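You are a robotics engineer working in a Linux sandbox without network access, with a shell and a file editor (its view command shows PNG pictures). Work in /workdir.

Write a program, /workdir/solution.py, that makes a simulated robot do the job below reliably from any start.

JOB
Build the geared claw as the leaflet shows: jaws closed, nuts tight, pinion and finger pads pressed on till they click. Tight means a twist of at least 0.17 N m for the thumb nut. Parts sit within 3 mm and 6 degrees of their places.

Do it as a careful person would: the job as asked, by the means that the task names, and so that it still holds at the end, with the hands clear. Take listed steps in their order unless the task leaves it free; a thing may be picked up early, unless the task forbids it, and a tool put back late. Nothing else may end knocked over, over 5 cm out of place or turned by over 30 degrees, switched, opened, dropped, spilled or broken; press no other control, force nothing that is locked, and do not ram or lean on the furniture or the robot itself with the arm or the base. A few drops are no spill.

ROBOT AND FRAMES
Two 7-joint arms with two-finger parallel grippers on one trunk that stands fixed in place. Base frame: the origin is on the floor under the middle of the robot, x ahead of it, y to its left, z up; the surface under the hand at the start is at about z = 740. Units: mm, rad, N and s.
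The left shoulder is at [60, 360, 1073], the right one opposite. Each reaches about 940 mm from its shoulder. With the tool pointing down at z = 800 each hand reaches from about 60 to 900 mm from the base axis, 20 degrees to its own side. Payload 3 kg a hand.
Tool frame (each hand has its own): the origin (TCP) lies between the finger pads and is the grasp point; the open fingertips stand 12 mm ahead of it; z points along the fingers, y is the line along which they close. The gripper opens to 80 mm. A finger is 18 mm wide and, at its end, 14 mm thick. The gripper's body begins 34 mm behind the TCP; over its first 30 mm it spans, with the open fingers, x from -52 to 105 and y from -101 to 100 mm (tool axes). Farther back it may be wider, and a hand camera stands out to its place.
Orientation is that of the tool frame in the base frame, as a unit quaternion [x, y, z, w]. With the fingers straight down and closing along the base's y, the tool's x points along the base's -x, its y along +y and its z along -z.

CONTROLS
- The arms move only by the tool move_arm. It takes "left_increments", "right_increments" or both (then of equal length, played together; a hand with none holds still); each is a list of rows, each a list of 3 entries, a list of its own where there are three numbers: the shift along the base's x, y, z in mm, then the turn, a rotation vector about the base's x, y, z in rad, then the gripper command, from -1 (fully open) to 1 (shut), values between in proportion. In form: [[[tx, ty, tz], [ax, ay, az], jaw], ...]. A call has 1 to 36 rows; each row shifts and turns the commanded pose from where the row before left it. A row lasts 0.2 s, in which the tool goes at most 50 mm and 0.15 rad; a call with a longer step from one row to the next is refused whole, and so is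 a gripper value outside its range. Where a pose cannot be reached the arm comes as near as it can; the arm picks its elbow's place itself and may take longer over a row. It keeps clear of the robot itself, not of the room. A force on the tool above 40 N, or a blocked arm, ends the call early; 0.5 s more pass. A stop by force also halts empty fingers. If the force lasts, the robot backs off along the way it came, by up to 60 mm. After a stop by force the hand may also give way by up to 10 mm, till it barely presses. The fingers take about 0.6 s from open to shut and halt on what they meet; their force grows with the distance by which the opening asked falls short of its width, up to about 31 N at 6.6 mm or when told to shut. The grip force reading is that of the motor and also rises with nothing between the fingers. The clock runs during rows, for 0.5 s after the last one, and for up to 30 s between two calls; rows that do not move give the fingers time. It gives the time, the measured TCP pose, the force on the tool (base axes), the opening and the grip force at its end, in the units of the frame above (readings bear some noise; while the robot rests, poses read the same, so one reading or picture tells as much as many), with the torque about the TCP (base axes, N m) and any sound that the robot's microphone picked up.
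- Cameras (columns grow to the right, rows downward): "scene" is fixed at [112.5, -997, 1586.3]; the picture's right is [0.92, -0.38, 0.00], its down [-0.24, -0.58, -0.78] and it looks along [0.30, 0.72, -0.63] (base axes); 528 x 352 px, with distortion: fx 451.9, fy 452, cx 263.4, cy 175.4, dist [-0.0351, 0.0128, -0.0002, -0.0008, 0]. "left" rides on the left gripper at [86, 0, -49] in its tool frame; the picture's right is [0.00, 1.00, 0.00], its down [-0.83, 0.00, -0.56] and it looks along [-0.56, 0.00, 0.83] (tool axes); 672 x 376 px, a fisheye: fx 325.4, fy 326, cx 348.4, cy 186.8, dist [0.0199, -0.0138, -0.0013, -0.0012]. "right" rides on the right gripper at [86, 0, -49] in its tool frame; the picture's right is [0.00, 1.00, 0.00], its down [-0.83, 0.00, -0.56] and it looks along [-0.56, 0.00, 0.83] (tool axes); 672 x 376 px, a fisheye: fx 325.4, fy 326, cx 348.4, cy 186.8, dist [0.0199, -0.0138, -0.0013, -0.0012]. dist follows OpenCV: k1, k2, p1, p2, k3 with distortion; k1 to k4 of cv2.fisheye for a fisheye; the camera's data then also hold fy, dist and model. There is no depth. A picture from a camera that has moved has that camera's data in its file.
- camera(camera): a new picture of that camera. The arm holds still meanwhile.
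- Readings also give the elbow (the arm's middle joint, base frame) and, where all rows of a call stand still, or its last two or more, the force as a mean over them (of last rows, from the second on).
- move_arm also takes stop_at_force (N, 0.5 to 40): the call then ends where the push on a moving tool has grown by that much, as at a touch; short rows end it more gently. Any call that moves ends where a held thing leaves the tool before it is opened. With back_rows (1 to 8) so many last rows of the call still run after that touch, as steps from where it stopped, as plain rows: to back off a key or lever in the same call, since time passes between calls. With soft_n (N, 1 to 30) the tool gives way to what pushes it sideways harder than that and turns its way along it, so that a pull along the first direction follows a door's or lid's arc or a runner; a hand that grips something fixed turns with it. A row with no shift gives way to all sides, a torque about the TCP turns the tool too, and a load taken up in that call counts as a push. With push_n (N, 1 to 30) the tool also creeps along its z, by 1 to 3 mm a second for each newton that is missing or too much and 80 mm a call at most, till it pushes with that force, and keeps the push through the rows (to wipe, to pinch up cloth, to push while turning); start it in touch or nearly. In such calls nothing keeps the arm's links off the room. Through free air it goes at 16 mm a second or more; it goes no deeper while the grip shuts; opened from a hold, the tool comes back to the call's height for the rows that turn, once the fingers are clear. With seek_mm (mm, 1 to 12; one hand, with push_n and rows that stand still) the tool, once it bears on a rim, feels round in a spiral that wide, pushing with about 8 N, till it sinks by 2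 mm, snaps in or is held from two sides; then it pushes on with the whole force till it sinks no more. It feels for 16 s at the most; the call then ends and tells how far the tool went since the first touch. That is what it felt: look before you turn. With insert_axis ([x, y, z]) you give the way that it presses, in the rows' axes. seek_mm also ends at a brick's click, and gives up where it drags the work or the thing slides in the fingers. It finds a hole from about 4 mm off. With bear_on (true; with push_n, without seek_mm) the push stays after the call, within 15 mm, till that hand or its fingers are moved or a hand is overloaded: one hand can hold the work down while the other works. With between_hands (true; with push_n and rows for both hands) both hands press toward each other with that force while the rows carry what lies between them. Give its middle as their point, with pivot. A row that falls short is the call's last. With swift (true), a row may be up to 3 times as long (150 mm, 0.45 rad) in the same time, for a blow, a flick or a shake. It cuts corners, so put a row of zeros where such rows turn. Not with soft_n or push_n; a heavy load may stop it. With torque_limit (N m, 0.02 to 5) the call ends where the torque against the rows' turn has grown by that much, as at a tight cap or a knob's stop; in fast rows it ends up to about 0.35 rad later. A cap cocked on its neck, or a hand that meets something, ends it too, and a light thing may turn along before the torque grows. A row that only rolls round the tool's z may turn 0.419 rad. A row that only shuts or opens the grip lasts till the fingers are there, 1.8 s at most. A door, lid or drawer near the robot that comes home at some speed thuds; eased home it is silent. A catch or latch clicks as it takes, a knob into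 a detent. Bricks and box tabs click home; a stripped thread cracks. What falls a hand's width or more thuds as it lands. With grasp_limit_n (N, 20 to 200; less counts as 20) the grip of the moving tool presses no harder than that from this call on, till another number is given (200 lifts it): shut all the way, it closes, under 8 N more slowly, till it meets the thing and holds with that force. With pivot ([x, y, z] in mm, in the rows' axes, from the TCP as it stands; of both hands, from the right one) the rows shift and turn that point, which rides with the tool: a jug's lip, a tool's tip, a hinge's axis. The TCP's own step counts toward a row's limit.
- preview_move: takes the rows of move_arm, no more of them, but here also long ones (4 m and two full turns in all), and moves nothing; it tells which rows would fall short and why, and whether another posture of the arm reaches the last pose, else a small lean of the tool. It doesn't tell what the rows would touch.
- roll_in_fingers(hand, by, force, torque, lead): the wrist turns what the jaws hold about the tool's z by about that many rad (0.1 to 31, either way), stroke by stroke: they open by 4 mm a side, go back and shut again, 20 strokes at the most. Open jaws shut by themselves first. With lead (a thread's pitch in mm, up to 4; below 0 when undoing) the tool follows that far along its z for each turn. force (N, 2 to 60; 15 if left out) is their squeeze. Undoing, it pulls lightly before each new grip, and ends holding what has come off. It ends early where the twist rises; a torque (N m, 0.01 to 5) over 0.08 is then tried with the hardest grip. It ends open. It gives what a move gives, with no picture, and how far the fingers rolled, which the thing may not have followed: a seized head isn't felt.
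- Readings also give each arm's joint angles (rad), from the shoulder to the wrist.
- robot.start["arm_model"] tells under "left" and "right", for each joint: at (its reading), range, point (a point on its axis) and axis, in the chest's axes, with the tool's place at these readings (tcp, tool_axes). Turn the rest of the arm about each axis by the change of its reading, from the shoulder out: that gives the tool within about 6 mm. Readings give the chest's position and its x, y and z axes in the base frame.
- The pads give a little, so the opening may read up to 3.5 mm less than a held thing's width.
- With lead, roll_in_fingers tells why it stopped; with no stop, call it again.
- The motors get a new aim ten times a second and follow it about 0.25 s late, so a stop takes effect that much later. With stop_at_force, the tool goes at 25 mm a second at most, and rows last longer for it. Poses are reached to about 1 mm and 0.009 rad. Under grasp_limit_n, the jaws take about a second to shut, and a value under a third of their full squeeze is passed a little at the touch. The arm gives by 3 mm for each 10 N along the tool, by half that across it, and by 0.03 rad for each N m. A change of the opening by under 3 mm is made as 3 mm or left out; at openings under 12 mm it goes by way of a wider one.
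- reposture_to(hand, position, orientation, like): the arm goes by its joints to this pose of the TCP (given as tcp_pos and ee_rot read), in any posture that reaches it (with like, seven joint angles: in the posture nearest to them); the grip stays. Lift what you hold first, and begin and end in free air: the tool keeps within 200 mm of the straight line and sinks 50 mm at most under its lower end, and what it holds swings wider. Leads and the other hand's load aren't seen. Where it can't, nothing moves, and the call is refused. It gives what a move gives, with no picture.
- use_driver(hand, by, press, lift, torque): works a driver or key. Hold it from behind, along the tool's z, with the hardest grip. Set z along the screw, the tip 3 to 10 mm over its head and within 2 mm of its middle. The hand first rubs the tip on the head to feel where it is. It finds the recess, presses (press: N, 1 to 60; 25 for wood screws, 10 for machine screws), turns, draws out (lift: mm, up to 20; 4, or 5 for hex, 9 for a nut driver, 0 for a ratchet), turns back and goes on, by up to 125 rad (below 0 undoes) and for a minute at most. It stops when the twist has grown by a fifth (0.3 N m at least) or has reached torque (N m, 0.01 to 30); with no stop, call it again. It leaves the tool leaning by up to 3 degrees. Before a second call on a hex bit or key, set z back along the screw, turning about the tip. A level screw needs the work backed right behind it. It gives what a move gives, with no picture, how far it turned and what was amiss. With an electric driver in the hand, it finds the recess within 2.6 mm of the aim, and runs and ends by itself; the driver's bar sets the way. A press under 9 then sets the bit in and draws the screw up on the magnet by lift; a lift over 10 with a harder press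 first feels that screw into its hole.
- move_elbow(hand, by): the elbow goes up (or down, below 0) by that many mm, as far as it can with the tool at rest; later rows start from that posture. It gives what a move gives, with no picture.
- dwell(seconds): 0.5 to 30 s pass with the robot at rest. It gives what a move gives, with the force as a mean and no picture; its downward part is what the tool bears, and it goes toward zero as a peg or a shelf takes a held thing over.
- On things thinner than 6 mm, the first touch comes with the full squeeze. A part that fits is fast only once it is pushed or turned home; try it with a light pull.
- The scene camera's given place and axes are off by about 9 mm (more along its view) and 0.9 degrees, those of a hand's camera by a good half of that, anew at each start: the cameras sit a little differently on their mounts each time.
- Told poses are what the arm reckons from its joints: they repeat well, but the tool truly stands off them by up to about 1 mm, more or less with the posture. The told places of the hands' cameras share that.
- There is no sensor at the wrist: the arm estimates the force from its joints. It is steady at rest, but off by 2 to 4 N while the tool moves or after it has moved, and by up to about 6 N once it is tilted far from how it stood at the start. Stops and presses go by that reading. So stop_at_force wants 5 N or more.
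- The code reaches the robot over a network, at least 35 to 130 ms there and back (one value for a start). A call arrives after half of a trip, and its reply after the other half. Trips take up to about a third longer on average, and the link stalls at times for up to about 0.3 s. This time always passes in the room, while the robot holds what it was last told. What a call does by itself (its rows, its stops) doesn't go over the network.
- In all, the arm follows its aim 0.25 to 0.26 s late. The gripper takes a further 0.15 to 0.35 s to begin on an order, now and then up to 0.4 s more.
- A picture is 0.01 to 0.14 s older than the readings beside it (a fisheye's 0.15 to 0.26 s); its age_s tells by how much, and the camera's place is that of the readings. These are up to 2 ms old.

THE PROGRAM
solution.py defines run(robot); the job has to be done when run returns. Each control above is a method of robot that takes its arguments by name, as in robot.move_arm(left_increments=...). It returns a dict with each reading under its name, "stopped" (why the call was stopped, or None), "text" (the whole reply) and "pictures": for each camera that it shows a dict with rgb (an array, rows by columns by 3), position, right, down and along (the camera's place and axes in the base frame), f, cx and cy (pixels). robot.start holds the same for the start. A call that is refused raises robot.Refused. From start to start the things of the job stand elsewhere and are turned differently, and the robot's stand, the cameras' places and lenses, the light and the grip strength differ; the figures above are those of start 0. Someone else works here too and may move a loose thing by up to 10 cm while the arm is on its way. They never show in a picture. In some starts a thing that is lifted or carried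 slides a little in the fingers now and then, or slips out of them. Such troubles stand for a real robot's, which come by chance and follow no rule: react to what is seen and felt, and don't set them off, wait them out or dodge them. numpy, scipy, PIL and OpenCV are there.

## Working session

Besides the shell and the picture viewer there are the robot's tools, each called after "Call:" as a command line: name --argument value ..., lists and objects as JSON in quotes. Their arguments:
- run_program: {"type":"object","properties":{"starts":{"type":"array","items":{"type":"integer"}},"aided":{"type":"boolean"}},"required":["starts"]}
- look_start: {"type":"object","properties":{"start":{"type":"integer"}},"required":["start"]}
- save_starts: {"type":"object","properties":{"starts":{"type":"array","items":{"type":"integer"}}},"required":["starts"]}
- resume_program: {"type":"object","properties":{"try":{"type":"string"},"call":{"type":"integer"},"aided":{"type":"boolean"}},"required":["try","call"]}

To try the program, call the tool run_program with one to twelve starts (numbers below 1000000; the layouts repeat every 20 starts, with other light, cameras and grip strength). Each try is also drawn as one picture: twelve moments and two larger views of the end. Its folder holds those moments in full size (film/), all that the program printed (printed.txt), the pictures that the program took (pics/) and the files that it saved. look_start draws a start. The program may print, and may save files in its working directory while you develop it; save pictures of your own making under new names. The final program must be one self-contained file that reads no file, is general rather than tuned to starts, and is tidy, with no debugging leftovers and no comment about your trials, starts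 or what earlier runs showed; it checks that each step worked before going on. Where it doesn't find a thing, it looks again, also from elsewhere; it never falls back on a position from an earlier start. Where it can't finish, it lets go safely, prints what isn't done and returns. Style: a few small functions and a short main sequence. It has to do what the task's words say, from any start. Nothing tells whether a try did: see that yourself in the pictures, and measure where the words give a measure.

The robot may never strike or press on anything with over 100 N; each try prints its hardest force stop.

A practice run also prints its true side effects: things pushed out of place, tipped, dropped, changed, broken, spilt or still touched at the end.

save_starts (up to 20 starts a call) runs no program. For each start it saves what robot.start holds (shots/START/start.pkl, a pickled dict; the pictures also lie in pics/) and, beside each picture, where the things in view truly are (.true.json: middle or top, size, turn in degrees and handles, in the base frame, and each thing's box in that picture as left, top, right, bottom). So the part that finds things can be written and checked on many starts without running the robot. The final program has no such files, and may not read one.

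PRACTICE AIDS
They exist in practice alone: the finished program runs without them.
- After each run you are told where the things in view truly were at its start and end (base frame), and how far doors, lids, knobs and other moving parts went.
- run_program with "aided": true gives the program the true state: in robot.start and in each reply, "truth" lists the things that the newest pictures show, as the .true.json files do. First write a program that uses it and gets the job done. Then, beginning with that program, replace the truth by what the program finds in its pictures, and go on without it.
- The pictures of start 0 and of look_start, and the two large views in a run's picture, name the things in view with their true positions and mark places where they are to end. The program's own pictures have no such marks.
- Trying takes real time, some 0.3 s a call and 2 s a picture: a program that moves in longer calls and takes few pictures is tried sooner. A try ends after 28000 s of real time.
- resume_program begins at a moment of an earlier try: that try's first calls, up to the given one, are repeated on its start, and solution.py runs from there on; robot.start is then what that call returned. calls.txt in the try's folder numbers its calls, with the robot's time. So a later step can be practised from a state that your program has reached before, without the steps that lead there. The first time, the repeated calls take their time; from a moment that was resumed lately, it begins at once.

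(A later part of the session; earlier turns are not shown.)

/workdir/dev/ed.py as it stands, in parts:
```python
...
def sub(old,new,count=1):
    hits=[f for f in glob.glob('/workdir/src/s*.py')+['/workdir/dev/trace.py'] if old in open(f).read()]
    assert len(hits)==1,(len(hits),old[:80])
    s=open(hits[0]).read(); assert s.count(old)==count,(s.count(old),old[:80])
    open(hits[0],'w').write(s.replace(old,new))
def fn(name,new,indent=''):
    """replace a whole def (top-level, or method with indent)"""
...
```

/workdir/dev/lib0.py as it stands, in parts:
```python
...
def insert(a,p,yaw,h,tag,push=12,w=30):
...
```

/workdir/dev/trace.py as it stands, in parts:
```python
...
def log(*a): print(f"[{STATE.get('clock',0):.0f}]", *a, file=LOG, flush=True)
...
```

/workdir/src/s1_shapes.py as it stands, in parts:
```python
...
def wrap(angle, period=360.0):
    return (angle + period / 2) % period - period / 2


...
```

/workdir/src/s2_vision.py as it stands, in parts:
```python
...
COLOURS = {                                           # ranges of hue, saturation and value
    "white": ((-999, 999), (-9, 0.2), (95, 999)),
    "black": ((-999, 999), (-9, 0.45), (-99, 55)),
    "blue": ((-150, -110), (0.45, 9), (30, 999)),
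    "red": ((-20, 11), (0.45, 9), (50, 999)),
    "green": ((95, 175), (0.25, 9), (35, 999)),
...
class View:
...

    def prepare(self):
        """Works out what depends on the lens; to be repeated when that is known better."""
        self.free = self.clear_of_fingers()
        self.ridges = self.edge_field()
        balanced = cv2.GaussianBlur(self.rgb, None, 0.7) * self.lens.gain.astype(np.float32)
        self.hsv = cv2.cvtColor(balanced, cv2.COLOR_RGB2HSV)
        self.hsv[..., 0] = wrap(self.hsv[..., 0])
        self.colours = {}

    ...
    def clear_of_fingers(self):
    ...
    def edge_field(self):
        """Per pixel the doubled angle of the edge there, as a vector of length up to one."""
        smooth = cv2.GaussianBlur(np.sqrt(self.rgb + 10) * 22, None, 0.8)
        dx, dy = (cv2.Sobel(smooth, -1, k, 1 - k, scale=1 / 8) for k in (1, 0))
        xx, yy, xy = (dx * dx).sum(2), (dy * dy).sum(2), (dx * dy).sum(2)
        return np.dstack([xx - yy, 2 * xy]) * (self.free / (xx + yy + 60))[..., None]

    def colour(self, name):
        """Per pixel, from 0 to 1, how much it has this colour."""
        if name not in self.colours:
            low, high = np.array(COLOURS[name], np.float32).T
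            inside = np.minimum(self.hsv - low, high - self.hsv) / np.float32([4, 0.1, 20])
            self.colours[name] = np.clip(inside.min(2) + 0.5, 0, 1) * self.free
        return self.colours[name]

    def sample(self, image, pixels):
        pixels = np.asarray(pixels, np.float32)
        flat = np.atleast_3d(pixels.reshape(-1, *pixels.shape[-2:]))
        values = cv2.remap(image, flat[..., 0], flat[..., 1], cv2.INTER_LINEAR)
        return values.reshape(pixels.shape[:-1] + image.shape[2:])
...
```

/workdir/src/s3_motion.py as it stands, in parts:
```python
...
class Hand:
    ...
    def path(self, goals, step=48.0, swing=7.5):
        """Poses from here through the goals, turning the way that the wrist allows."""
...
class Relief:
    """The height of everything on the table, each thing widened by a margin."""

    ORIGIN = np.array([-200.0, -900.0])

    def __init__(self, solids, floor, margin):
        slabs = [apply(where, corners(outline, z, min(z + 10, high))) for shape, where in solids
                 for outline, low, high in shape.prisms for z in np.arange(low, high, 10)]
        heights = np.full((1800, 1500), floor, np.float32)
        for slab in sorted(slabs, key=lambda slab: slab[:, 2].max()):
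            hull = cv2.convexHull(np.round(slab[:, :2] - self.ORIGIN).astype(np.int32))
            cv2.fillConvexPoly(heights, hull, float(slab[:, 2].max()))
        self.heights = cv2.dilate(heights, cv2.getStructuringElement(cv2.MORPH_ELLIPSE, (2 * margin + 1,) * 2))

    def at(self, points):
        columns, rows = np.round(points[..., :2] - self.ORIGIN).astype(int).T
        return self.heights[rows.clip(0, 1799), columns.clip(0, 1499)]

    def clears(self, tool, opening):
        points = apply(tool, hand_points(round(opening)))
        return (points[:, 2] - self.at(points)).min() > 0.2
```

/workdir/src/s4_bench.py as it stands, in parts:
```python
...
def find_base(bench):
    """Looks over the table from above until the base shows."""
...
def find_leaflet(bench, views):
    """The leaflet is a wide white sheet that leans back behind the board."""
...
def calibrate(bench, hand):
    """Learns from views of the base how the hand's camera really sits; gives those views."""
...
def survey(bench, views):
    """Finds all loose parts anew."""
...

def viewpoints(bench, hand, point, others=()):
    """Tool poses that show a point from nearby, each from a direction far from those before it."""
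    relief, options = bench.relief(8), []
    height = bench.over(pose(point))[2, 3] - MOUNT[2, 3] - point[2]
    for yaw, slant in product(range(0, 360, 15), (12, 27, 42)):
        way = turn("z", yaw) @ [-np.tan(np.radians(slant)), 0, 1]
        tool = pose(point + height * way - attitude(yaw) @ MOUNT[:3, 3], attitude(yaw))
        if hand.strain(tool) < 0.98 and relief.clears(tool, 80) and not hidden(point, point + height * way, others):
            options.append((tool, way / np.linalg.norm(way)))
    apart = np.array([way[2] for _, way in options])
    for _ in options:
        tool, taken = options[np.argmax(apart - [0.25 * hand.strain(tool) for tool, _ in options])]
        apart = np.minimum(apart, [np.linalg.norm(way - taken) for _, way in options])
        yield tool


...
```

```bash
cd /workdir; cat src/s5_plan.py src/s6_job.py
```

```text
# ---------------------------------------------------------------- planning

PLAY = 9.0    # how much wider than a part the fingers open


@dataclass
class Plan:
    hand: Hand
    hold: np.ndarray       # the tool's pose in the part's frame
    width: float
    target: np.ndarray     # the pose that the part is carried to
    seats: bool            # whether that is its seat, or a place on the board to grip it anew


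def holds(part, tilts, offsets, skews=(0,)):
    """Ways to grip a part from above with the pads about level: (hold, width, tilt to its axis, offset)."""
    spins = range(0, 360, 180 if part.kind.period >= 180 else 15)
    for (point, yaw, width), spin, tilt, skew in product(part.kind.grips, spins, tilts, skews):
        axes = attitude(yaw + spin, tilt) @ turn("z", skew)
        _, closing, pointing = part.where[2, :3] @ axes
        if abs(closing) < 0.15 and pointing < -0.55:
            for x, z in offsets:
                hold = pose(point - axes @ [x, 0, z], axes)
                if not part.kind.shape.contains(apply(hold, finger_faces(width + 2))).any():
                    yield hold, width, tilt, (x, z, skew)


def effort(bench, hand, tool):
    return max(hand.strain(tool), hand.strain(bench.over(tool)))


def verified(bench, part, plan):
    """Asks the robot whether its arm can follow the whole plan."""
    pick, place = part.where @ plan.hold, plan.target @ plan.hold
    bench.make_way(plan.hand)
    return plan.hand.reaches(*bench.route(plan.hand, plan.hand.tool, pick), *bench.route(plan.hand, pick, place))


def seating_plans(bench, part, seat, jitter):
    """Plans that take an upright part straight to its seat, with the most room first."""
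    spins = [pose(axes=turn("z", spin)) for spin in np.arange(0, 360, part.kind.period or 30)]
    at_seat = bench.relief(1, part)
    for margin in (6, 4, 2):
        relief, ranked = bench.relief(margin, part), []
        for hold, width, _, (_, depth, _) in holds(part, [0], grid([0], np.arange(7, 11.1, 0.5))):
            if not relief.clears(part.where @ hold, width + PLAY):
                continue
            for hand, spin in product(bench.hands, spins):
                efforts = [effort(bench, hand, where @ hold) for where in (part.where, seat @ spin)]
                if max(efforts) < 1:
                    cost = max(efforts) + 0.3 * sum(efforts) + depth / 2 - 0.3 * (hand is bench.busy) + jitter()
                    ranked.append((cost, Plan(hand, hold, width, seat @ spin, True)))
        for _, plan in sorted(ranked, key=lambda entry: entry[0]):
            if at_seat.clears(plan.target @ plan.hold, plan.width + PLAY):
                yield plan


def free_spots(bench, part):
    """Roomy places on the board that both arms reach with ease, the best first."""
    relief = bench.relief(0, part)
    taken = relief.heights > bench.level(BOARD_Z) + 3
    relief.heights = cv2.distanceTransform(np.uint8(~taken), cv2.DIST_L2, 3)
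    spots = apply(bench.board, grid(range(-160, 101, 20), range(-280, 281, 20), [BOARD_Z]))
    room = relief.at(spots) - part.kind.shape.radius
    reach = np.array([max(abs(np.linalg.norm(spot - hand.shoulder) - 600) for hand in bench.hands) for spot in spots])
    costs = reach / 200 - np.minimum(room, 60) / 40
    while (room > 10).any():
        best = spots[np.where(room > 10, costs, np.inf).argmin()]
        room[np.linalg.norm(spots - best, axis=1) < 35] = 0
        yield best


def resting(shape, spot, axes):
    """The pose in which a shape with this attitude touches down on a spot."""
    lowest = (np.vstack(shape.corners) @ axes[2]).min()
    return pose(spot - (axes @ shape.middle) * [1, 1, 0] - lowest * UP, axes)


def set_downs(bench, hand, part, hold, width, tilt, spots, relief):
    """Poses on the board in which the hand, at this tilt, can leave a part that it holds so."""
    for spot in spots:
        targets = [resting(part.kind.shape, spot, attitude(yaw, tilt) @ hold[:3, :3].T) for yaw in range(0, 360, 20)]
        for target in sorted(targets, key=lambda target: effort(bench, hand, target @ hold)):
            if effort(bench, hand, target @ hold) < 0.95 and relief.clears(raised(target @ hold, 1), width + PLAY):
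                yield target


def righting_plans(bench, part, jitter):
    """Plans that leave a part on a free spot: upright if possible, else as near to that as it will lie."""
    now, ranked = lean(part.where), []
    leans = [(left, left / 25) for left in (0, 6, 12, 20, 30, 40) if left <= min(part.kind.steady, now + 1)]
    leans += [(90, 6), (96, 6.3)] * int(now > 60) + [(180, 12)] * int(now > 115)
    offsets, skews = grid((0, 4, -4, 8, -8), (4, 6, 8, 10, 11.5)), (0, 10, -10) if 15 < now < 165 else (0,)
    for hold, width, tilt, (x, z, skew) in holds(part, range(-180, 180, 5), offsets, skews):
        first = angles_of(part.where @ hold)[1]
        cost = first ** 2 / 3000 + x ** 2 / 50 + (z - 5) ** 2 / 30 + abs(skew) / 8 + jitter()
        for (left, penalty), side in product(leans, (1, -1)):
            last = wrap(tilt + side * left)
            if -38 < min(first, last) and max(first, last) < 58:
                ranked.append((cost + penalty + last ** 2 / 3000, hold, width, last))
    ranked.sort(key=lambda entry: entry[0])
    near, wide = bench.relief(2, part), bench.relief(5, part)
    spots = list(islice(free_spots(bench, part), 8))
    for _, hold, width, last in ranked:
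        pick = part.where @ hold
        flat = resting(part.kind.shape, np.zeros(3), attitude(0, last) @ hold[:3, :3].T) @ hold
        if apply(flat, hand_points(round(width + PLAY)))[:, 2].min() > 0 and near.clears(pick, width + PLAY):
            hand = min(bench.hands, key=lambda hand: effort(bench, hand, pick))
            if effort(bench, hand, pick) < 1:
                for target in islice(set_downs(bench, hand, part, hold, width, last, spots, wide), 2):
                    yield Plan(hand, hold, width, target, False)


def make_plan(bench, part, seat, failures):
    """The best plan that the arm can follow; after failures others get their chance."""
    dice = np.random.default_rng(failures)

    def jitter():
        return 0.2 * min(failures, 3) * dice.random()

    direct = seating_plans(bench, part, seat, jitter) if lean(part.where) < 15 else ()
    for plan in chain(islice(direct, 12), islice(righting_plans(bench, part, jitter), 40)):
        if verified(bench, part, plan):
            return plan
    raise Trouble(f"there is no way to grip the {part.kind.name}")


# ---------------------------------------------------------------- handling

def pick_up(bench, part, plan, views):
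    """Grips and lifts a part; gives its pose in the tool frame."""
    hand, shape = plan.hand, part.kind.shape
    hand.opening = plan.width + PLAY
    bench.travel(hand, raised(part.where @ plan.hold, 32))
    view, others = hand.look(), bench.around(part.middle, part)
    alike = [earlier for earlier in views[:1] if earlier.lens is hand.lens]
    part.where = fit(shape, part.where, [view] + alike, (1.5, 1.5, 0.4, 0, 0, 2 * bool(part.kind.period)), others)
    if match(shape, part.where, [view], others) < 0.2:
        raise Trouble(f"the {part.kind.name} has moved")
    goal = part.where @ plan.hold
    hand.move(raised(goal, 26), step=4)
    if hand.lower(goal, 4.0) > 2.5:
        raise Trouble(f"the fingers met something beside the {part.kind.name}")
    x, _, z = apply(inverse(hand.tool), goal[:3, 3])
    hand.grip(0)
    if not -4 < hand.width - plan.width < 2:
        raise Trouble(f"the grip on the {part.kind.name} is not right")
    hand.load = part, pose([x, 0, z]) @ inverse(plan.hold)
    hand.move(bench.over(hand.tool), step=20)


def check_load(bench, hand, view):
    """Sees how the part lies in the fingers, where it may have slid."""
    part, held = hand.load
    shape, expected = part.kind.shape, view.tool @ held
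    ways = [view.tool @ nudge([x, 0, z, 0, tilt, 0]) @ held
            for x, z, tilt in grid((0, -2, 2), (0, 2, -2, 4), (0, -6, 6, -14, 14))]
    start = max(ways, key=lambda way: match(shape, way, [view]))
    slid = fit(shape, start, [view], (2, 0.3, 2, 0.5, 5, 0.5), pivot=view.tool)
    steady = fit(shape, expected, [view], (0.7, 0.2, 0.3, 0, 0.5, 0.3), pivot=view.tool)
    where = slid if match(shape, slid, [view]) > match(shape, steady, [view]) + 0.08 else steady
    part.where, hand.load = where, (part, inverse(view.tool) @ where)
    if match(shape, where, [view]) < 0.2:
        raise Trouble(f"the {part.kind.name} does not lie in the fingers as it should")


def let_go(bench, hand):
    if hand.load:
        hand.load[0].where = hand.tool @ hand.load[1]
    hand.load = None
    if hand.opening < hand.width - 0.5:
        hand.grip(min(80, hand.width + PLAY + 1))
    hand.move(bench.over(hand.tool), step=20)


def set_down(bench, hand, target):
    bench.travel(hand, raised(target @ inverse(hand.load[1]), 15))
    hand.lower(target @ inverse(hand.load[1]))
    let_go(bench, hand)


def recover(bench):
    """Frees both hands: what one still holds is set down on the board."""
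    for hand in bench.hands:
        if hand.load and hand.width > 5:
            part, hold = hand.load[0], inverse(hand.load[1])
            hand.play(hand.path([bench.over(hand.tool)], 10))
            tilt = np.clip(angles_of(hold)[1], -30, 45) if hold[2, 2] < 0 else 0
            spots, relief = islice(free_spots(bench, part), 8), bench.relief(4, part)
            for target in islice(set_downs(bench, hand, part, hold, hand.width, tilt, spots, relief), 3):
                with suppress(Trouble):
                    set_down(bench, hand, target)
                    break
        with suppress(Trouble):
            let_go(bench, hand)


# ---------------------------------------------------------------- the job

def slide_on(bench, hand, goal):
    """Lowers the held part onto its seat, feeling round for the hole where it catches."""
    if hand.lower(raised(goal, -1)) < 3:
        return
    for _ in range(3):
        hand.stay(3, push_n=12, seek_mm=4)
        left = hand.tool[2, 3] - goal[2, 3]
        if left < 4.5:
            return
    raise Trouble(f"it stays {left:.0f} mm above its seat")


def press_on(bench, hand, goal):
    """Presses a push fit home until it clicks."""
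    hand.lower(goal)
    for force, seek in ((16, {}), (22, {}), (28, {}), (28, {"seek_mm": 3}), (30, {})):
        hand.stay(3 if seek else 10, push_n=force, **seek)
        if "snap" in hand.reply["text"] or "click" in hand.reply["text"]:
            return
    raise Trouble("it did not click")


def screw_on(bench, hand, goal):
    """Starts a nut on its thread and turns it until it is tight."""
    slide_on(bench, hand, raised(goal, 7))
    part, held = hand.load
    part.where, hand.load = goal @ held, None
    hand.opening = hand.width + PLAY
    for _ in range(6):
        hand.reply = hand.robot.roll_in_fingers(hand=hand.side, by=31, lead=1, torque=0.3, force=15)
        if "torque asked for" in hand.reply["text"]:
            return
    raise Trouble("it does not get tight")


@dataclass
class Step:
    name: str
    kind: Kind
    place: tuple           # on the base, or on the carrier
    entry: float           # how far above its seat it is still clear of everything
    fasten: object
    carrier: str = ""
    gearing: float = 0.0   # how far it turns for each degree of the red jaw


STEPS = (
    Step("servo", SERVOS, (60.9, 18.95, -16), 16, slide_on),
    Step("left spacer", SPACERS, (BOLT_X, BOLT_Y, 0), 39, slide_on),
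    Step("right spacer", SPACERS, (BOLT_X, -BOLT_Y, 0), 39, slide_on),
    Step("red jaw", RED_JAWS, (BOLT_X, BOLT_Y, 10), 29, slide_on),
    Step("green jaw", GREEN_JAWS, (BOLT_X, -BOLT_Y, 10), 29, slide_on, gearing=-1),
    Step("bridge", BRIDGES, (BOLT_X, 0, 20), 19, slide_on),
    Step("left thumb nut", NUTS, (BOLT_X, BOLT_Y, 26), 13, screw_on),
    Step("right thumb nut", NUTS, (BOLT_X, -BOLT_Y, 26), 13, screw_on),
    Step("pinion", PINIONS, (0, 5.3, 26), 10, press_on, "servo", gearing=-4 / 3),
    Step("red finger pad", PADS, (PIN_X, -PIN_Y, 9.5), 9, press_on, "red jaw"),
    Step("green finger pad", PADS, (PIN_X, PIN_Y, 9.5), 9, press_on, "green jaw"),
)


def swing_of(bench, name):
    """By how much a mounted part is turned against the base."""
    return heading((inverse(bench.base) @ bench.mounted[name].where)[:, 0])


def seat_of(bench, step):
    carrier = bench.mounted[step.carrier].where if step.carrier else bench.base
    yaw = heading(bench.base[:, 0]) + (step.gearing and step.gearing * swing_of(bench, "red jaw"))
    return pose(apply(carrier, step.place), turn("z", yaw))


def follow_claw(bench, views):
    """Updates the base, which has play in its holder, and the servo and jaws, which have play on it."""
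    before, middle = bench.base, bench.base[:3, 3]
    bench.base = fit(BASE, before, views, (1.5, 1.5, 0.5, 0, 0, 1), bench.around(middle)[2:], reaches=(5, 3, 2))
    for part in bench.mounted.values():
        part.where = bench.base @ inverse(before) @ part.where
    for name in {"servo", "red jaw", "green jaw"} & set(bench.mounted):
        part = bench.mounted[name]
        shape, others = part.kind.shape, bench.around(part.middle, part)
        if name != "servo":
            ways = [part.where @ pose(axes=turn("z", yaw)) for yaw in sorted(np.arange(-24, 25, 1.5), key=abs)]
            part.where = max(ways, key=lambda way: match(shape, way, views, others))
        part.where = fit(shape, part.where, views, (0.2, 0.2, 0, 0, 0, 1.5), others, part.where)
    for step in STEPS:
        if step.carrier and step.name in bench.mounted:
            bench.mounted[step.name].where = seat_of(bench, step)


def put_on(bench, step, plan):
    """Carries the held part over its seat, aims by what the camera sees there, and fastens it."""
    hand = plan.hand
    spin = inverse(seat_of(bench, step)) @ plan.target
    bench.travel(hand, raised(plan.target @ inverse(hand.load[1]), step.entry + 12))
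    view = hand.look()
    check_load(bench, hand, view)
    follow_claw(bench, [view])
    goal = seat_of(bench, step) @ spin @ inverse(hand.load[1])
    if lean(goal) < 175 or (step.fasten is not slide_on and np.hypot(*hand.load[1][:2, 3]) > 2):
        raise Trouble("it has slid too far in the fingers")
    hand.move(raised(goal, step.entry + 4), step=4)
    part = hand.load[0]
    step.fasten(bench, hand, goal)
    if step.fasten is not slide_on:
        bench.mounted[step.name] = part
    let_go(bench, hand)


def misfit(bench, step, part, views):
    """How far a part is from its seat, in mm, with every two degrees of lean or turn counting as one."""
    seat, shape, others = seat_of(bench, step), part.kind.shape, bench.around(part.middle, part)
    found = []
    for lift in np.arange(0, step.entry + 2, 2):
        where = fit(shape, raised(seat, lift), views, (1, 1, 1, 2, 2, 3 * bool(part.kind.period)), others)
        found.append((match(shape, where, views, others) - 0.003 * lift, where))
    quality, where = max(found, key=lambda entry: entry[0])
    off = inverse(seat) @ where
    return max(np.linalg.norm(off[:3, 3]), lean(off) / 2, abs(heading(off[:, 0])) / 2) if quality > 0.25 else np.inf


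def look_at_claw(bench, hand, point):
    views = []
    for tool in islice(viewpoints(bench, hand, point), 2):
        hand.opening = 80.0
        bench.travel(hand, tool)
        views.append(hand.look())
    follow_claw(bench, views)
    return views


def attempt(bench, step, failures):
    """Takes a part to its seat, by way of the board if it has to be gripped anew; tells if it sits."""
    seat = seat_of(bench, step)
    if not bench.loose(step.kind):
        raise Trouble("the part was not found")
    part = min(bench.loose(step.kind), key=lambda part: np.linalg.norm(part.middle - seat[:3, 3]))
    for _ in range(5):
        views = examine(bench, part)
        plan = make_plan(bench, part, seat, failures)
        pick_up(bench, part, plan, views)
        if plan.seats:
            break
        set_down(bench, plan.hand, plan.target)
    else:
        raise Trouble("the part does not come upright")
    put_on(bench, step, plan)
    views = look_at_claw(bench, plan.hand, part.middle + 8 * UP)
    if misfit(bench, step, part, views) > 2.2 and step.name not in bench.mounted:
        raise Trouble("it does not sit right")
    part.where, bench.mounted[step.name] = seat_of(bench, step), part


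TRIES = 6


def mount(bench, step):
    for failures in range(TRIES):
        try:
            return attempt(bench, step, failures)
        except Trouble as trouble:
            print(f"{step.name}: {trouble}")
            recover(bench)
            if step.name in bench.mounted:
                return
            with suppress(Trouble):
                survey(bench, look_again(bench, failures))
    raise Trouble(f"the {step.name} could not be fitted")


def close_jaws(bench):
    """Draws the finger pads together if the jaws have swung open."""
    tips = bench.base @ pose([BOLT_X + PIN_X, 0, 25], DOWN)
    hand = min(bench.hands, key=lambda hand: effort(bench, hand, tips))
    for _ in range(3):
        look_at_claw(bench, hand, tips[:3, 3])
        swing = max(abs(swing_of(bench, name)) for name in ("red jaw", "green jaw"))
        if swing < 0.8:
            return
        tips = bench.base @ pose([BOLT_X + PIN_X, 0, 25], DOWN)
        hand.opening = min(80, 46 + 3.2 * swing)
        bench.travel(hand, raised(tips, 30))
        if hand.lower(tips) < 3:
            hand.grip(34.5)
            hand.grip(50)
        hand.move(bench.over(tips), step=20)
    raise Trouble("the jaws do not close")


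def run(robot):
    bench = Bench(robot)
    try:
        find_base(bench)
        views = [view for hand in bench.hands for view in calibrate(bench, hand)]
        find_leaflet(bench, views)
        survey(bench, views)
        for step in STEPS:
            if step.kind is PINIONS:
                close_jaws(bench)
            mount(bench, step)
        close_jaws(bench)
        print("The claw is built.")
    except (Trouble, robot.Refused) as trouble:
        missing = [step.name for step in STEPS if step.name not in bench.mounted]
        print(f"Not finished: {trouble}. Not fitted: {', '.join(missing) or 'nothing'}.")
        if bench.base is not None:
            recover(bench)
    for hand in bench.hands:
        bench.park(hand)
```

```bash
cd /workdir; cat dev/trace.py dev/tr.sh dev/off.py dev/ed.py dev/plans.py; cat /tmp/a.py; ls runs | tail -30; du -sh runs
```

```text
# ======== development tracing ========
import pickle, time, os, traceback
np.set_printoptions(precision=2, suppress=True, linewidth=200)
LOG = open("trace.txt", "w"); JOINTS = open("joints.txt", "w"); SHOTS = []; STATE = {}
def log(*a): print(f"[{STATE.get('clock',0):.0f}]", *a, file=LOG, flush=True)
def fp(T): return f"({T[0,3]:.1f},{T[1,3]:.1f},{T[2,3]:.1f}|y{heading(T[:,0]):.1f},l{lean(T):.1f})"
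def ft(T): return f"({T[0,3]:.1f},{T[1,3]:.1f},{T[2,3]:.1f}|{angles_of(T).round(0)})"
class Spy:
    def __init__(s, r): s.r = r; s.start = r.start; s.Refused = r.Refused; s.n = 0
    def __getattr__(s, name):
        def call(**k):
            s.n += 1; out = getattr(s.r, name)(**k)
            if 'clock' in out: STATE['clock'] = out['clock']
            if out.get('truth'): STATE['truth'] = out['truth']
            extra = ' | '.join(x for x in out['text'].split('\n') if not x.startswith(('left_', 'right_', 'chest', 'clock', 'left joints', 'right joints', 'stops so far', 'hardest press')))
            side = k.get('hand') or ('left' if 'left_increments' in k else 'right')
            opts = {a: b for a, b in k.items() if 'increments' not in a and a not in ('position', 'orientation', 'like', 'hand')}
            if side + '_elbow' in out and name != 'camera': print(s.n, out['clock'], name, side[0], out[side + '_tcp_pos'], out[side + '_joint angles'], out[side + '_elbow'], out[side + '_grip_width'], out[side + '_ft_force'], file=JOINTS, flush=True)
            if name == 'preview_move':
                if 'short' in extra: log('  preview', extra[:170])
            elif name != 'camera' and (opts or extra or name != 'move_arm'):
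                log(f'  #{s.n}', name, side[0], opts, out[side + '_tcp_pos'], 'F', out[side + '_ft_force'], 'w', out[side + '_grip_width'], extra[:260])
            return out
        return call
_look = Hand.look
def look(self):
    v = _look(self); SHOTS.append(dict(rgb=cv2.imencode('.png', v.rgb.astype(np.uint8))[1], tool=v.tool, opening=v.opening, focal=v.focal, centre=v.centre, warp=v.warp, side=self.side, skew=self.lens.skew, gain=self.lens.gain, truth=STATE.get('truth'), clock=STATE.get('clock'), tag=traceback.extract_stack()[-2].name, step=STATE.get('step'), load=self.load and (self.load[0].kind.name, self.load[1]), base=STATE['bench'].base, parts=[(p.kind.name, p.where) for p in STATE['bench'].parts])); return v
Hand.look = look
def traced(name, before=None, after=None):
    f = globals()[name]
    def g(*a, **k):
        t = time.process_time(); pre = before(*a) if before else None
        r = f(*a, **k)
        if after: log(name, after(r, pre, *a), f'cpu{time.process_time()-t:.0f}')
        return r
    globals()[name] = g
traced('find_base', lambda b: STATE.update(bench=b), lambda r, p, b: fp(b.base) + ' leaflet' + fp(b.leaflet))
traced('calibrate', None, lambda r, p, b, h: f"{h.side} {len(r)} {fp(b.base)} {h.lens.skew[:3,3]} m{match(BASE,b.base,r):.2f}")
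traced('survey', None, lambda r, p, b, *v: ' '.join(q.kind.name[:3] + fp(q.where) for q in b.parts if q not in b.mounted.values()) + ' leaflet' + fp(b.leaflet))
traced('attempt', lambda b, s, f: (STATE.update(step=s.name), log('=====', s.name, f, 'call', b.hands[0].robot.n)))
traced('examine', None, lambda r, p, b, q: f"{len(r)} views {fp(q.where)} q{match(q.kind.shape,q.where,r,b.around(q.middle,q)):.2f}")
traced('make_plan', None, lambda r, p, b, q, *a: f"{r.hand.side} seats={r.seats} pick{ft(q.where@r.hold)} e{effort(b,r.hand,q.where@r.hold):.2f} place{ft(r.target@r.hold)} e{effort(b,r.hand,r.target@r.hold):.2f} grip{apply(inverse(r.hold),q.kind.grips[0][0])} lean>{lean(r.target):.0f}")
traced('pick_up', lambda b, q, *a: q.where, lambda r, p, b, q, plan, v: f"refit {(q.where-p)[:3,3]} w{plan.hand.width} held{plan.hand.load[1][:3,3]}")
traced('check_load', lambda b, h, v: h.load[1], lambda r, p, b, h, v: f"d{(h.load[1]-p)[:3,3]} rot{np.degrees(Rotation.from_matrix(h.load[1][:3,:3]@p[:3,:3].T).as_rotvec())} m{match(h.load[0].kind.shape,h.load[0].where,[v]):.2f}")
traced('follow_claw', None, lambda r, p, b, v: fp(b.base) + ''.join(f" {n[:3]}{fp(inverse(b.base)@b.mounted[n].where)}" for n in ('servo', 'red jaw', 'green jaw') if n in b.mounted))
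for n in ('slide_on', 'press_on', 'screw_on'): traced(n, lambda b, h, g: log('  goal', ft(g), 'at', ft(h.tool)))
for s in STEPS: s.fasten = globals()[s.fasten.__name__]
traced('misfit', None, lambda r, *a: f"{r:.2f}")
_T = Trouble.__init__
def _init(self, *a): log('TROUBLE', *a); _T(self, *a)
Trouble.__init__ = _init
_run = run; TRIES = 3
def run(robot):
    try: _run(Spy(robot))
    except Exception: log(traceback.format_exc()); print(traceback.format_exc()[-400:])
    finally: log('cpu', time.process_time()); pickle.dump(SHOTS, open('shots.pkl', 'wb'))
#!/bin/bash
# compact trace: tr.sh run_start [from] [to]
sed -E 's/(left|right) joints allow a turn about the tool.s z of: \[[^]]*\]//; s/(\| )?stops so far: [0-9]+//; s/the force on the tool changed by as much as was asked; the commanded.*/FORCE/; s/ \((left|right) hand\)//; s/ cpu[0-9]$//; s/[ |]+$//; s/stop_at_force/saf/; s/move_arm //; s/, /,/g; s/  +/ /g' /workdir/runs/$1/trace.txt | grep -vE '#[0-9]+ [lr] \{\} \[[^]]*\] F \[[^]]*\] w [0-9.]+$' | grep -vE "\{'saf': 7\} \[[^]]*\] F \[[^]]*\] w [0-9.]+$" | awk -v a=${2:-0} -v b=${3:-99999} '{t=substr($1,2)+0; if(t>=a&&t<=b)print}' | cut -c1-${W:-250}
import sys,glob,time,pickle; sys.path.insert(0,'/workdir/dev')
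from util import load, grid as sheet
for f in sorted(glob.glob('/workdir/src/s[0-9]*.py')): exec(compile(open(f).read(),f,'exec'))
np.set_printoptions(precision=2,suppress=True,linewidth=200)
def draw(view,items,z=3,box=None,at=None):
    im=cv2.resize(view.rgb.astype(np.uint8),None,fx=z,fy=z,interpolation=cv2.INTER_CUBIC)
    for shape,T in items:
        _,uv,n,o=view.trace(shape,T)
        for u in (uv+.5)*z-.5: cv2.circle(im,(int(u[0]*16),int(u[1]*16)),14,(0,255,255),-1,cv2.LINE_AA,4)
    if box:
        c=(view.project(apply(items[0][1],items[0][0].middle) if at is None else at)+.5)*z; im=cv2.getRectSubPix(im,box,(float(int(c[0])),float(int(c[1]))))
    return im
def shots(run):
    out=[]; lenses={}
    for s in pickle.load(open(f'/workdir/runs/{run}/shots.pkl','rb')):
        key=(s['side'],s['skew'].tobytes(),np.asarray(s['gain']).tobytes())
        if key not in lenses: lenses[key]=Lens(); lenses[key].skew,lenses[key].gain=s['skew'],s['gain']
        s['lens']=lenses[key]; out.append(s)
    return out
def view_of(s,lens=None):
    v=View.__new__(View); v.rgb=cv2.imdecode(s['rgb'],1).astype(np.float32); v.lens=lens or s['lens']
    for k in ('tool','opening','focal','centre','warp'): setattr(v,k,s[k])
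    v.prepare(); return v
KN={k.name:k for k in KINDS}
import glob
def sub(old,new,count=1):
    hits=[f for f in glob.glob('/workdir/src/s*.py')+['/workdir/dev/trace.py'] if old in open(f).read()]
    assert len(hits)==1,(len(hits),old[:80])
    s=open(hits[0]).read(); assert s.count(old)==count,(s.count(old),old[:80])
    open(hits[0],'w').write(s.replace(old,new))
def fn(name,new,indent=''):
    """replace a whole def (top-level, or method with indent)"""
    import re
    pat=re.compile(r'^'+indent+r'def '+name+r'\(.*?(?=^\n*'+(r'(?:    (?:def |@)|\S)' if indent else r'\S')+r'|\Z)',re.S|re.M)
    hits=[f for f in glob.glob('/workdir/src/s*.py') if pat.search(open(f).read())]
    assert len(hits)==1,(len(hits),name)
    s=open(hits[0]).read(); ms=list(pat.finditer(s)); assert len(ms)==1
    m=ms[0]; body=s[m.start():m.end()]; tail=body[len(body.rstrip('\n')):]
    open(hits[0],'w').write(s[:m.start()]+new.strip('\n')+tail+s[m.end():])
exec(open('/workdir/dev/off.py').read())
import json
K={'micro servo':SERVOS,'nylon spacer':SPACERS,'thumb nut':NUTS,'finger pad':PADS,'white pinion':PINIONS,'bridge plate':BRIDGES,'red jaw':RED_JAWS,'green jaw':GREEN_JAWS}
class R: start={}
TIP,LAY=pickle.load(open('/workdir/dev/tipped.pkl','rb'))
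verified=lambda *a:True
def bench_of(s):
    T={}
    for f in glob.glob(f'/workdir/shots/{s}/pics/*.true.json'):
        j=json.load(open(f)); j=j if isinstance(j,list) else j.get('things',j)
        for t in j: T[t['name'],tuple(t['centre'])]=t
    b=Bench(R); T=LAY.get(s) or list(T.values())
    c=[t for t in T if t['name']=='claw base'][0]['centre']; b.base=b.board=pose([c[0],c[1],778])
    lf=([t for t in T if 'leaflet' in t['name']]+[dict(yaw=-90,centre=[c[0]+290,c[1],873])])[0]; ax=turn('z',lf['yaw']+90)@turn('y',27)
    b.leaflet=pose(np.array(lf['centre'])+[-30,0,0]-ax@[0,0,148],ax)
    for t in T:
        if t['name'] in K:
            k=K[t['name']]; ax=turn('z',t['yaw']+90)@turn('y',t['tilt'])
            b.parts.append(Part(k,TIP.get((s,t['name'],tuple(t['centre'])),plainest(k,pose(np.array(t['centre'])-ax@k.shape.middle,ax)))))
    return b
if __name__=='__main__':
  for s in map(int,sys.argv[1:]):
    b=bench_of(s); o=''; t0=time.time()
    for step in STEPS:
        seat=seat_of(b,step)
        if not b.loose(step.kind): o+=' ?'; b.parts.append(Part(step.kind,seat)); b.mounted[step.name]=b.parts[-1]; continue
        part=min(b.loose(step.kind), key=lambda part: np.linalg.norm(part.middle - seat[:3, 3])); o+=' '+step.kind.name[:3]+':'
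        for k in range(5):
            try: p=make_plan(b,part,seat,0)
            except Trouble: o+='FAIL'; break
            e=max(effort(b,p.hand,part.where@p.hold),effort(b,p.hand,p.target@p.hold)); b.busy=p.hand
            o+=p.hand.side[0].upper() if p.seats else f"{p.hand.side[0]}(l{lean(part.where):.0f},t{angles_of(part.where@p.hold)[1]:.0f}>{angles_of(p.target@p.hold)[1]:.0f},l{lean(p.target):.0f})"
            if e>.9: o+='!'
            part.where=p.target
            if p.seats: break
            if lean(p.target)<50: part.where=plainest(part.kind,resting(part.kind.shape,np.r_[part.middle[:2],754],turn('z',heading(p.target[:,0]))))
        part.where=seat; b.mounted[step.name]=part
    print(s,o,round(time.time()-t0))
exec(open('/workdir/dev/off.py').read())
K={'micro servo':SERVOS,'nylon spacer':SPACERS,'thumb nut':NUTS,'finger pad':PADS,'white pinion':PINIONS,'bridge plate':BRIDGES,'red jaw':RED_JAWS,'green jaw':GREEN_JAWS}
cals=pickle.load(open('dev/cals.pkl','rb'))
class R: start={}
rec=recognise; calls=[]
def recognise(kind,*a):
    r=rec(kind,*a); calls.append((kind.name,r[1],apply(r[0],kind.shape.middle))); return r
for r in sorted(glob.glob('runs/009_*')):
    if r[-2:] not in sys.argv[1:]: continue
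    S=load(r[5:]); b=Bench(R); t0=time.time()
    truth={(t['name'],tuple(t['centre'])):t for s in S for t in s['truth']}
    v=[View(S[0],S[0]['tcp'],80,Lens())]
    b.park=lambda h:0; b.hands[0].move=lambda *a:0; b.hands[0].look=lambda:v[0]
    find_base(b); lf=[t for t in truth.values() if 'leaflet' in t['name']]
    print(r[-2:],'base',b.base[:3,3]-cals[r[5:],'right'][1][:3,3],round(heading(b.base[:,0]),1),match(BASE,b.base,v).round(2),'leaf',apply(b.leaflet,[0,0,148])-lf[0]['centre'],round(heading(b.leaflet[:,0])-lf[0]['yaw']-90,1),round(time.time()-t0,1))
    V=[]
    for h in b.hands:
        if (r[5:],h.side) not in cals: continue
        h.lens.skew,b.base=cals[r[5:],h.side]; b.board=b.base; views=[View(s,s['tcp'],s['w'],h.lens) for s in S if s['side']==h.side and s['tag'] in('cal','survey')]
        wood = apply(b.base, grid(range(-160, 120, 20), (-280, -260, -140, -120, 120, 140, 260, 280), [BOARD_Z]))
        h.lens.gain=BOARD_COLOUR/np.median(np.vstack([view.sample(view.rgb, view.project(wood))[view.shows(wood)] for view in views]),axis=0)
        for x in views: x.prepare()
        V+=views
    find_leaflet(b,V); print('  leaf',apply(b.leaflet,[0,0,148])-lf[0]['centre'],round(heading(b.leaflet[:,0])-lf[0]['yaw']-90,1),round(lean(b.leaflet),1),round(time.time()-t0,1))
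    calls.clear(); KINDS=KINDS[:int(__import__("os").environ.get("NK",8))]; survey(b,V); o=''
    for t in truth.values():
        if t['name'] in K:
            P=[p for p in b.parts if p.kind is K[t['name']]]
            if not P: o+=f" MISSING {t['name']}"; continue
            p=min(P,key=lambda p:np.linalg.norm(p.middle-t['centre'])); e=np.linalg.norm(p.middle-t['centre'])
            q=[c[1] for c in calls if np.linalg.norm(c[2]-p.middle)<.01][0]
            o+=f" {p.kind.name[:3]}:{q:.2f}"+(f"!!{e:.0f}mm,t{t['tilt']}>{lean(p.where):.0f}" if e>2.5 or abs(lean(p.where)-t['tilt'])>8 else '')
    print('  ',o,'| false',[(c[0][:3],round(float(c[1]),2)) for c in calls if all(np.linalg.norm(c[2]-p.middle)>.01 for p in b.parts)],round(time.time()-t0))
    if len(sys.argv)==2:
        for c in calls: print(c[0],round(c[1],2),c[2])
        for t in truth.values(): print(t['name'],t['centre'],t.get('tilt'),t.get('yaw'))
    if len(sys.argv)==2:
        pt=np.array([640,-180,764.]); seen=best_views(V,pt,b.around(pt))
        T=pose([640,-180,754])
        ims=[draw(v,[(PINION,T)]+[(p.kind.shape,p.where) for p in b.parts if p.kind is GREEN_JAWS],3,(450,400)) for v in seen]
        cv2.imwrite('v/a.png',np.hstack(ims)[...,::-1])
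        pickle.dump((seen,b.around(pt)),open('/tmp/p.pkl','wb'))
        print([v.eye for v in seen]); print(sunk(PINION,T,b.around(pt)), match(PINION,T,seen), match(PINION,T,seen,b.around(pt)))
009_start25
009_start28
009_start29
009_start30
009_start31
009_start32
009_start34
009_start38
009_start39
010_start0
011_start0
011_start1
011_start6
011_start7
012_start0
013_start0
014_start0
014_start1
014_start3
014_start6
014_start7
015_start0
015_start10
015_start11
015_start14
015_start18
015_start2
015_start3
015_start4
015_start9
1.6G	runs
```

```bash
cd /workdir; rm -rf runs/00[1-8]_* runs/01[0-3]_*; cat > /tmp/e.py <<'EOF'
import sys; sys.path.insert(0,'/workdir/dev')
from ed import *
fn('prepare','''
    def prepare(self):
        """Works out what depends on the lens; to be repeated when that is known better."""
        self.free = self.clear_of_fingers()
        self.ridges = self.edge_field()
        self.last_colour = {}
''','    ')
fn('colour','''
    def colour(self, name):
        """Per pixel, from 0 to 1, how much it has this colour."""
        if name not in self.last_colour:
            balanced = cv2.GaussianBlur(self.rgb, None, 0.7) * self.lens.gain.astype(np.float32)
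            hsv = cv2.cvtColor(balanced, cv2.COLOR_RGB2HSV)
            hsv[..., 0] = wrap(hsv[..., 0])
            low, high = np.array(COLOURS[name], np.float32).T
            inside = np.minimum(hsv - low, high - hsv) / np.float32([4, 0.1, 20])
            self.last_colour = {name: np.clip(inside.min(2) + 0.5, 0, 1) * self.free}
        return self.last_colour[name]
''','    ')
sub('''    ORIGIN = np.array([-200.0, -900.0])
''','''    ORIGIN = np.array([50.0, -800.0])
''')
sub('''        heights = np.full((1800, 1500), floor, np.float32)
''','''        self.heights = np.full((1600, 1150), floor, np.float32)
''')
sub('''            cv2.fillConvexPoly(heights, hull, float(slab[:, 2].max()))
        self.heights = cv2.dilate(heights, cv2.getStructuringElement(cv2.MORPH_ELLIPSE, (2 * margin + 1,) * 2))
''','''            cv2.fillConvexPoly(self.heights, hull, float(slab[:, 2].max()))
            cv2.polylines(self.heights, [hull], True, float(slab[:, 2].max()), max(1, 2 * margin))
''')
sub('''rows.clip(0, 1799), columns.clip(0, 1499)''','''rows.clip(0, 1599), columns.clip(0, 1149)''')
sub('''        find_base(bench)
        views = [view for hand in bench.hands for view in calibrate(bench, hand)]
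        find_leaflet(bench, views)
        survey(bench, views)
''','''        take_stock(bench)
''')
sub('''def viewpoints(''','''def take_stock(bench):
    find_base(bench)
    views = [view for hand in bench.hands for view in calibrate(bench, hand)]
    find_leaflet(bench, views)
    survey(bench, views)


def viewpoints(''')
sub('''    finally: log('cpu', time.process_time());''','''    finally: log('cpu', time.process_time(), 'maxrss', __import__('resource').getrusage(0).ru_maxrss // 1024);''')
EOF
python3 /tmp/e.py; cat > /tmp/t.py <<'EOF'
import numpy as np, cv2
for m in (1,2,4,6,8):
    a=np.zeros((100,100),np.float32); h=np.array([[40,40],[60,40],[60,60],[40,60]],np.int32)
    cv2.fillConvexPoly(a,h,1.); b=cv2.dilate(a,cv2.getStructuringElement(cv2.MORPH_ELLIPSE,(2*m+1,)*2))
    cv2.polylines(a,[h],True,1.,2*m); print(m,a.sum(),b.sum(),np.flatnonzero(a[50])[[0,-1]],np.flatnonzero(b[50])[[0,-1]])
EOF
python3 /tmp/t.py; time python3 -m cProfile -s tottime dev/plans.py 0 3 | head -30
```

```text
1 525.0 525.0 [39 61] [39 61]
2 613.0 617.0 [38 62] [38 62]
4 809.0 817.0 [36 64] [36 64]
6 1033.0 1041.0 [34 66] [34 66]
8 1277.0 1293.0 [32 68] [32 68]
0  ser:l(l0,t-0>0,l0)L spa:R spa:R red:R gre:R bri:L thu:L thu:L pin:R fin:L fin:L 18
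3  ser:l(l0,t10>10,l0)!L spa:L spa:L red:L gre:R bri:R thu:l(l92,t42>-30,l20)L thu:r(l42,t-2>40,l0)R pin:R fin:L fin:L 19
         11102874 function calls (11086660 primitive calls) in 38.460 seconds

   Ordered by: internal time

   ncalls  tottime  percall  cumtime  percall filename:lineno(function)
   176122    7.665    0.000   20.906    0.000 s3_motion.py:49(strain)
   190312    4.532    0.000    6.587    0.000 s3_motion.py:13(angles_of)
    14588    2.541    0.000    2.572    0.000 numeric.py:324(full)
   376580    1.988    0.000    2.070    0.000 _methods.py:98(_clip)
   355764    1.664    0.000    3.075    0.000 _linalg.py:2623(norm)
    19825    1.017    0.000    2.331    0.000 s1_shapes.py:137(contains)
    39235    1.002    0.000    1.365    0.000 _index_tricks_impl.py:344(__getitem__)
    34468    0.982    0.000    1.002    0.000 s1_shapes.py:34(apply)
        4    0.876    0.219    0.876    0.219 {distanceTransform}
   366476    0.870    0.000    3.974    0.000 fromnumeric.py:2241(clip)
       46    0.866    0.019   29.071    0.632 s5_plan.py:41(seating_plans)
   366476    0.796    0.000    2.581    0.000 {method 'clip' of 'numpy.generic' objects}
   176166    0.780    0.000    0.780    0.000 s1_shapes.py:51(heading)
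   355559    0.722    0.000    0.722    0.000 {method 'dot' of 'numpy.ndarray' objects}
    27340    0.701    0.000    0.884    0.000 s1_shapes.py:24(turn)
   110667    0.630    0.000    0.850    0.000 _twodim_base_impl.py:176(eye)
     5052    0.629    0.000    1.072    0.000 s3_motion.py:153(at)
    88070    0.572    0.000    1.604    0.000 s3_motion.py:18(raised)
    17634    0.530    0.000    3.903    0.000 s5_plan.py:17(holds)
   176122    0.517    0.000    1.297    0.000 s3_motion.py:42(easy_yaw)
   110661    0.473    0.000    1.323    0.000 s1_shapes.py:28(pose)
    91727    0.472    0.000    0.472    0.000 {method 'reduce' of 'numpy.ufunc' objects}
        8    0.457    0.057    7.383    0.923 s5_plan.py:90(righting_plans)
real	0m38.823s
user	0m34.938s
sys	0m3.939s
```

```bash
cd /workdir; dev/tr.sh 015_start0 0 260; echo; dev/tr.sh 015_start11 900 1300
```

```text
[7] find_base (471.8,-117.3,770.5|y0.4,l0.0) leaflet(685.8,-137.3,732.5|y18.0,l27.0)
[43] calibrate right 9 (469.9,-120.2,778.4|y-0.1,l0.0) [-2.57 2.2 -7.95] m0.74
[85] calibrate left 9 (470.3,-119.9,778.1|y0.1,l0.0) [ 1.79 -2. -1.94] m0.73
[85] survey red(529.1,70.3,762.3|y0.0,l0.0) gre(529.3,-310.3,762.3|y0.1,l0.0) ser(507.6,9.4,753.9|y-166.7,l0.0) pin(539.4,-230.3,754.2|y30.0,l0.0) bri(354.7,-340.0,762.7|y-180.0,l0.0) thu(310.6,-100.2,754.1|y-0.0,l0.0) thu(263.4,-208.1,741.1|y-0.0,l0
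[85] ===== servo 0 call 41
[125] examine 2 views (507.8,9.3,754.1|y-167.9,l0.0) q0.61
[125] make_plan left seats=False pick(507.8,9.3,774.1|[-168. 0. 0.]) e0.59 place(369.8,79.9,774.1|[-160. 0. 0.]) e0.59 grip[-0. 0. -3.] lean>0
[140] pick_up refit [-0.06 -0.07 -0.14] w31.4 held[ 0.06 0. 20.13]
[144] #54 reposture_to l {} [507.6,9.1,927.1] F [-1.7,-1.2,-0.3] w 31.4
[163] examine 2 views (370.1,80.1,754.0|y-159.9,l0.0) q0.60
[163] make_plan left seats=False pick(370.1,80.1,781.0|[-70. -0. -0.]) e0.59 place(369.8,79.9,781.1|[-160. 0. 0.]) e0.59 grip[0. 0. 4.] lean>0
[177] pick_up refit [ 0.26 -0.22 -0.06] w11.8 held[ 0.54 0. 26.54]
[198] examine 2 views (369.8,79.8,753.6|y110.6,l0.0) q0.64
[198] make_plan left seats=True pick(369.8,79.8,783.6|[21. 0. 0.]) e0.74 place(531.1,-100.8,792.1|[-90. -0. 0.]) e0.44 grip[0. 0. 7.] lean>0
[214] pick_up refit [-0.08 0.1 0.59] w11.5 held[ 0.16 0. 29.14]
[219] check_load d[-0.01 0.12 -0.12] rot[-0. 0.03 0. ] m0.49
[219] follow_claw (470.6,-119.7,778.7|y0.1,l0.0)
[220] goal (531.4,-100.7,791.8|[-90. -0. -0.]) at (530.9,-100.9,811.9|[-90. 0. 0.])
[223] #88 l {'saf': 7} [531.9,-101.3,791.3] F [0.0,-1.4,1.8] w 11.5 stopped in row 8: FORCE
[236] follow_claw (470.5,-119.9,778.5|y0.2,l0.0)
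[236] misfit 1.10
[236] ===== left spacer 0 call 94
[249] examine 2 views (304.5,35.6,754.3|y0.0,l0.0) q0.83
[256] #101 reposture_to r {} [358.3,36.3,927.7] F [0.1,0.4,0.0] w 79.9
[256] make_plan right seats=True pick(304.5,35.6,766.8|[60. 0. 0.]) e0.39 place(489.0,-95.8,791.0|[60. -0. 0.]) e0.23 grip[-0. 0. 7.5] lean>0

[908] #239 roll_in_fingers r {'by': 31,'lead': 1,'torque': 0.3,'force': 15} [588.6,-95.1,821.8] F [-1.6,-1.0,-1.0] w 36.3 fingers rolled: 4.154 | strokes: 4 | stopped: the twist at the wrist rose to the torque asked for
[925] follow_claw (570.8,-70.0,778.1|y-0.6,l0.0) ser(60.4,18.9,-16.0|y-0.4,l0.0) red(18.6,24.1,10.0|y0.3,l0.0) gre(18.6,-23.8,10.0|y0.1,l0.0)
[925] misfit 0.44
[937] follow_claw (570.7,-69.7,778.3|y-0.6,l0.0) ser(60.4,18.9,-16.0|y-0.4,l0.0) red(19.0,23.8,10.0|y0.4,l0.0) gre(18.9,-23.8,10.0|y-0.2,l0.0)
[937] ===== pinion 0 call 249
[950] examine 2 views (640.3,-180.1,754.3|y30.0,l0.0) q0.62
[950] make_plan right seats=True pick(640.3,-180.1,776.3|[60. 0. 0.]) e0.24 place(631.4,-46.2,810.3|[29. 0. 0.]) e0.41 grip[ 0. -0. 7.] lean>0
[967] pick_up refit [ 0.01 0.05 -0.25] w12.9 held[-0.03 -0. 22.26]
[972] check_load d[-0.42 0.03 -0.17] rot[ 0. -0.19 -0.25] m0.62
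[972] follow_claw (571.1,-69.7,778.0|y-0.6,l0.0) ser(60.4,19.1,-16.0|y-0.3,l0.0) red(18.9,24.3,10.0|y0.3,l0.0) gre(18.7,-23.8,10.0|y-0.3,l0.0)
[975] goal (631.4,-46.2,810.1|[29. 0. -0.]) at (631.4,-46.5,823.9|[28. 0. -0.])
[980] #265 r {'push_n': 16} [632.0,-45.5,811.3] F [-2.8,-2.1,16.0] w 12.9
[982] #266 r {'push_n': 22} [632.8,-45.8,810.2] F [-4.0,-2.7,21.5] w 12.9 heard: snap
[1002] follow_claw (571.1,-69.7,778.0|y-0.6,l0.0) ser(60.4,19.2,-16.0|y-0.1,l0.0) red(18.6,24.2,10.0|y0.5,l0.0) gre(18.5,-23.9,10.0|y-0.0,l0.0)
[1002] misfit 0.89
[1002] ===== red finger pad 0 call 273
[1020] examine 2 views (520.3,49.0,753.9|y-0.0,l0.0) q0.76
[1020] make_plan left seats=True pick(520.3,49.0,767.9|[-75. 0. 0.]) e0.06 place(504.5,-60.4,811.5|[-76. 0. 0.]) e0.24 grip[ 0. -0. 7.] lean>0
[1039] pick_up refit [0.01 0.03 0.08] w14.0 held[ 0.47 -0. 14.04]
[1042] check_load d[-0.35 -0.04 -0.12] rot[-0. 0.07 -0. ] m0.25
[1042] follow_claw (570.1,-69.5,778.8|y-0.5,l0.0) ser(60.4,19.3,-16.0|y0.0,l0.0) red(19.3,24.0,10.0|y0.7,l0.0) gre(19.0,-24.0,10.0|y-0.3,l0.0)
[1046] goal (504.2,-60.8,812.2|[-76. -0. 0.]) at (504.7,-60.7,825.5|[-76. -0. 0.])
[1050] #290 l {'push_n': 16} [503.6,-61.4,811.5] F [-4.4,6.3,16.3] w 16.0 heard: snap
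[1066] follow_claw (571.4,-69.9,778.2|y-0.4,l0.0) ser(60.4,19.3,-16.0|y0.0,l0.1) red(18.6,23.8,10.0|y0.1,l0.0) gre(18.8,-23.9,10.0|y0.2,l0.0)
[1066] misfit 1.10
[1066] ===== green finger pad 0 call 297
[1085] examine 2 views (681.1,-104.1,754.6|y-0.0,l0.0) q0.74
[1085] make_plan right seats=True pick(681.1,-104.1,768.6|[150. 0. -0.]) e0.57 place(504.6,-78.9,811.7|[90. -0. 0.]) e0.13 grip[0. 0. 7.] lean>0
[1103] pick_up refit [ 0.04 0.04 -0.54] w13.7 held[-0.8 0. 13.38]
[1108] check_load d[-2.82 -0. -0.8 ] rot[ 0.03 -12.61 0. ] m0.32
[1108] follow_claw (571.1,-70.0,778.0|y-0.4,l0.0) ser(60.4,19.3,-16.0|y0.0,l0.1) red(18.8,24.0,10.0|y-0.2,l0.0) gre(18.9,-23.7,10.0|y-0.0,l0.0)
[1108] TROUBLE it has slid too far in the fingers
[1180] survey fin(408.9,8.1,753.0|y0.0,l0.0) leaflet(766.6,-101.7,739.9|y5.3,l27.0)
[1180] ===== green finger pad 1 call 339
[1194] examine 2 views (409.1,8.2,754.1|y-0.0,l0.0) q0.73
[1194] make_plan left seats=True pick(409.1,8.2,768.1|[-60. 0. 0.]) e0.26 place(504.5,-78.5,811.5|[-90. -0. 0.]) e0.29 grip[0. 0. 7.] lean>0
[1213] pick_up refit [ 0.11 0.05 -0.04] w13.7 held[-0.11 0. 13.23]
[1216] check_load d[-0.92 0. -0.19] rot[-0. 0.22 0. ] m0.51
[1216] follow_claw (571.4,-70.1,778.2|y-0.4,l0.0) ser(60.4,19.4,-16.0|y0.2,l0.2) red(18.6,23.7,10.0|y0.2,l0.0) gre(19.1,-23.9,10.0|y0.5,l0.0)
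[1219] goal (504.8,-78.4,810.7|[-90. -0. -0.]) at (505.1,-78.9,823.8|[-90. -0. 0.])
[1221] #354 l {'saf': 7} [504.7,-78.0,820.2] F [-1.1,1.3,0.8] w 16.0 stopped in row 5: FORCE
[1222] #355 l {'saf': 7} [505.0,-78.7,820.2] F [-1.1,0.3,1.1] w 16.0 stopped in row 3: FORCE
[1225] #356 l {'push_n': 16} [504.6,-78.9,810.7] F [-5.7,5.7,14.5] w 16.0 heard: snap
[1241] follow_claw (571.8,-70.5,778.4|y-0.0,l0.0) ser(60.4,19.4,-16.0|y0.2,l0.3) red(18.5,23.8,10.0|y0.1,l0.0) gre(19.0,-23.9,10.0|y0.2,l0.0)
[1241] misfit 0.87
[1258] follow_claw (571.6,-70.5,778.8|y-0.1,l0.0) ser(60.4,19.2,-16.0|y0.8,l0.6) red(18.3,23.5,10.0|y0.2,l0.0) gre(19.1,-23.9,10.0|y0.1,l0.0)
[1265] cpu 305.683468159
```

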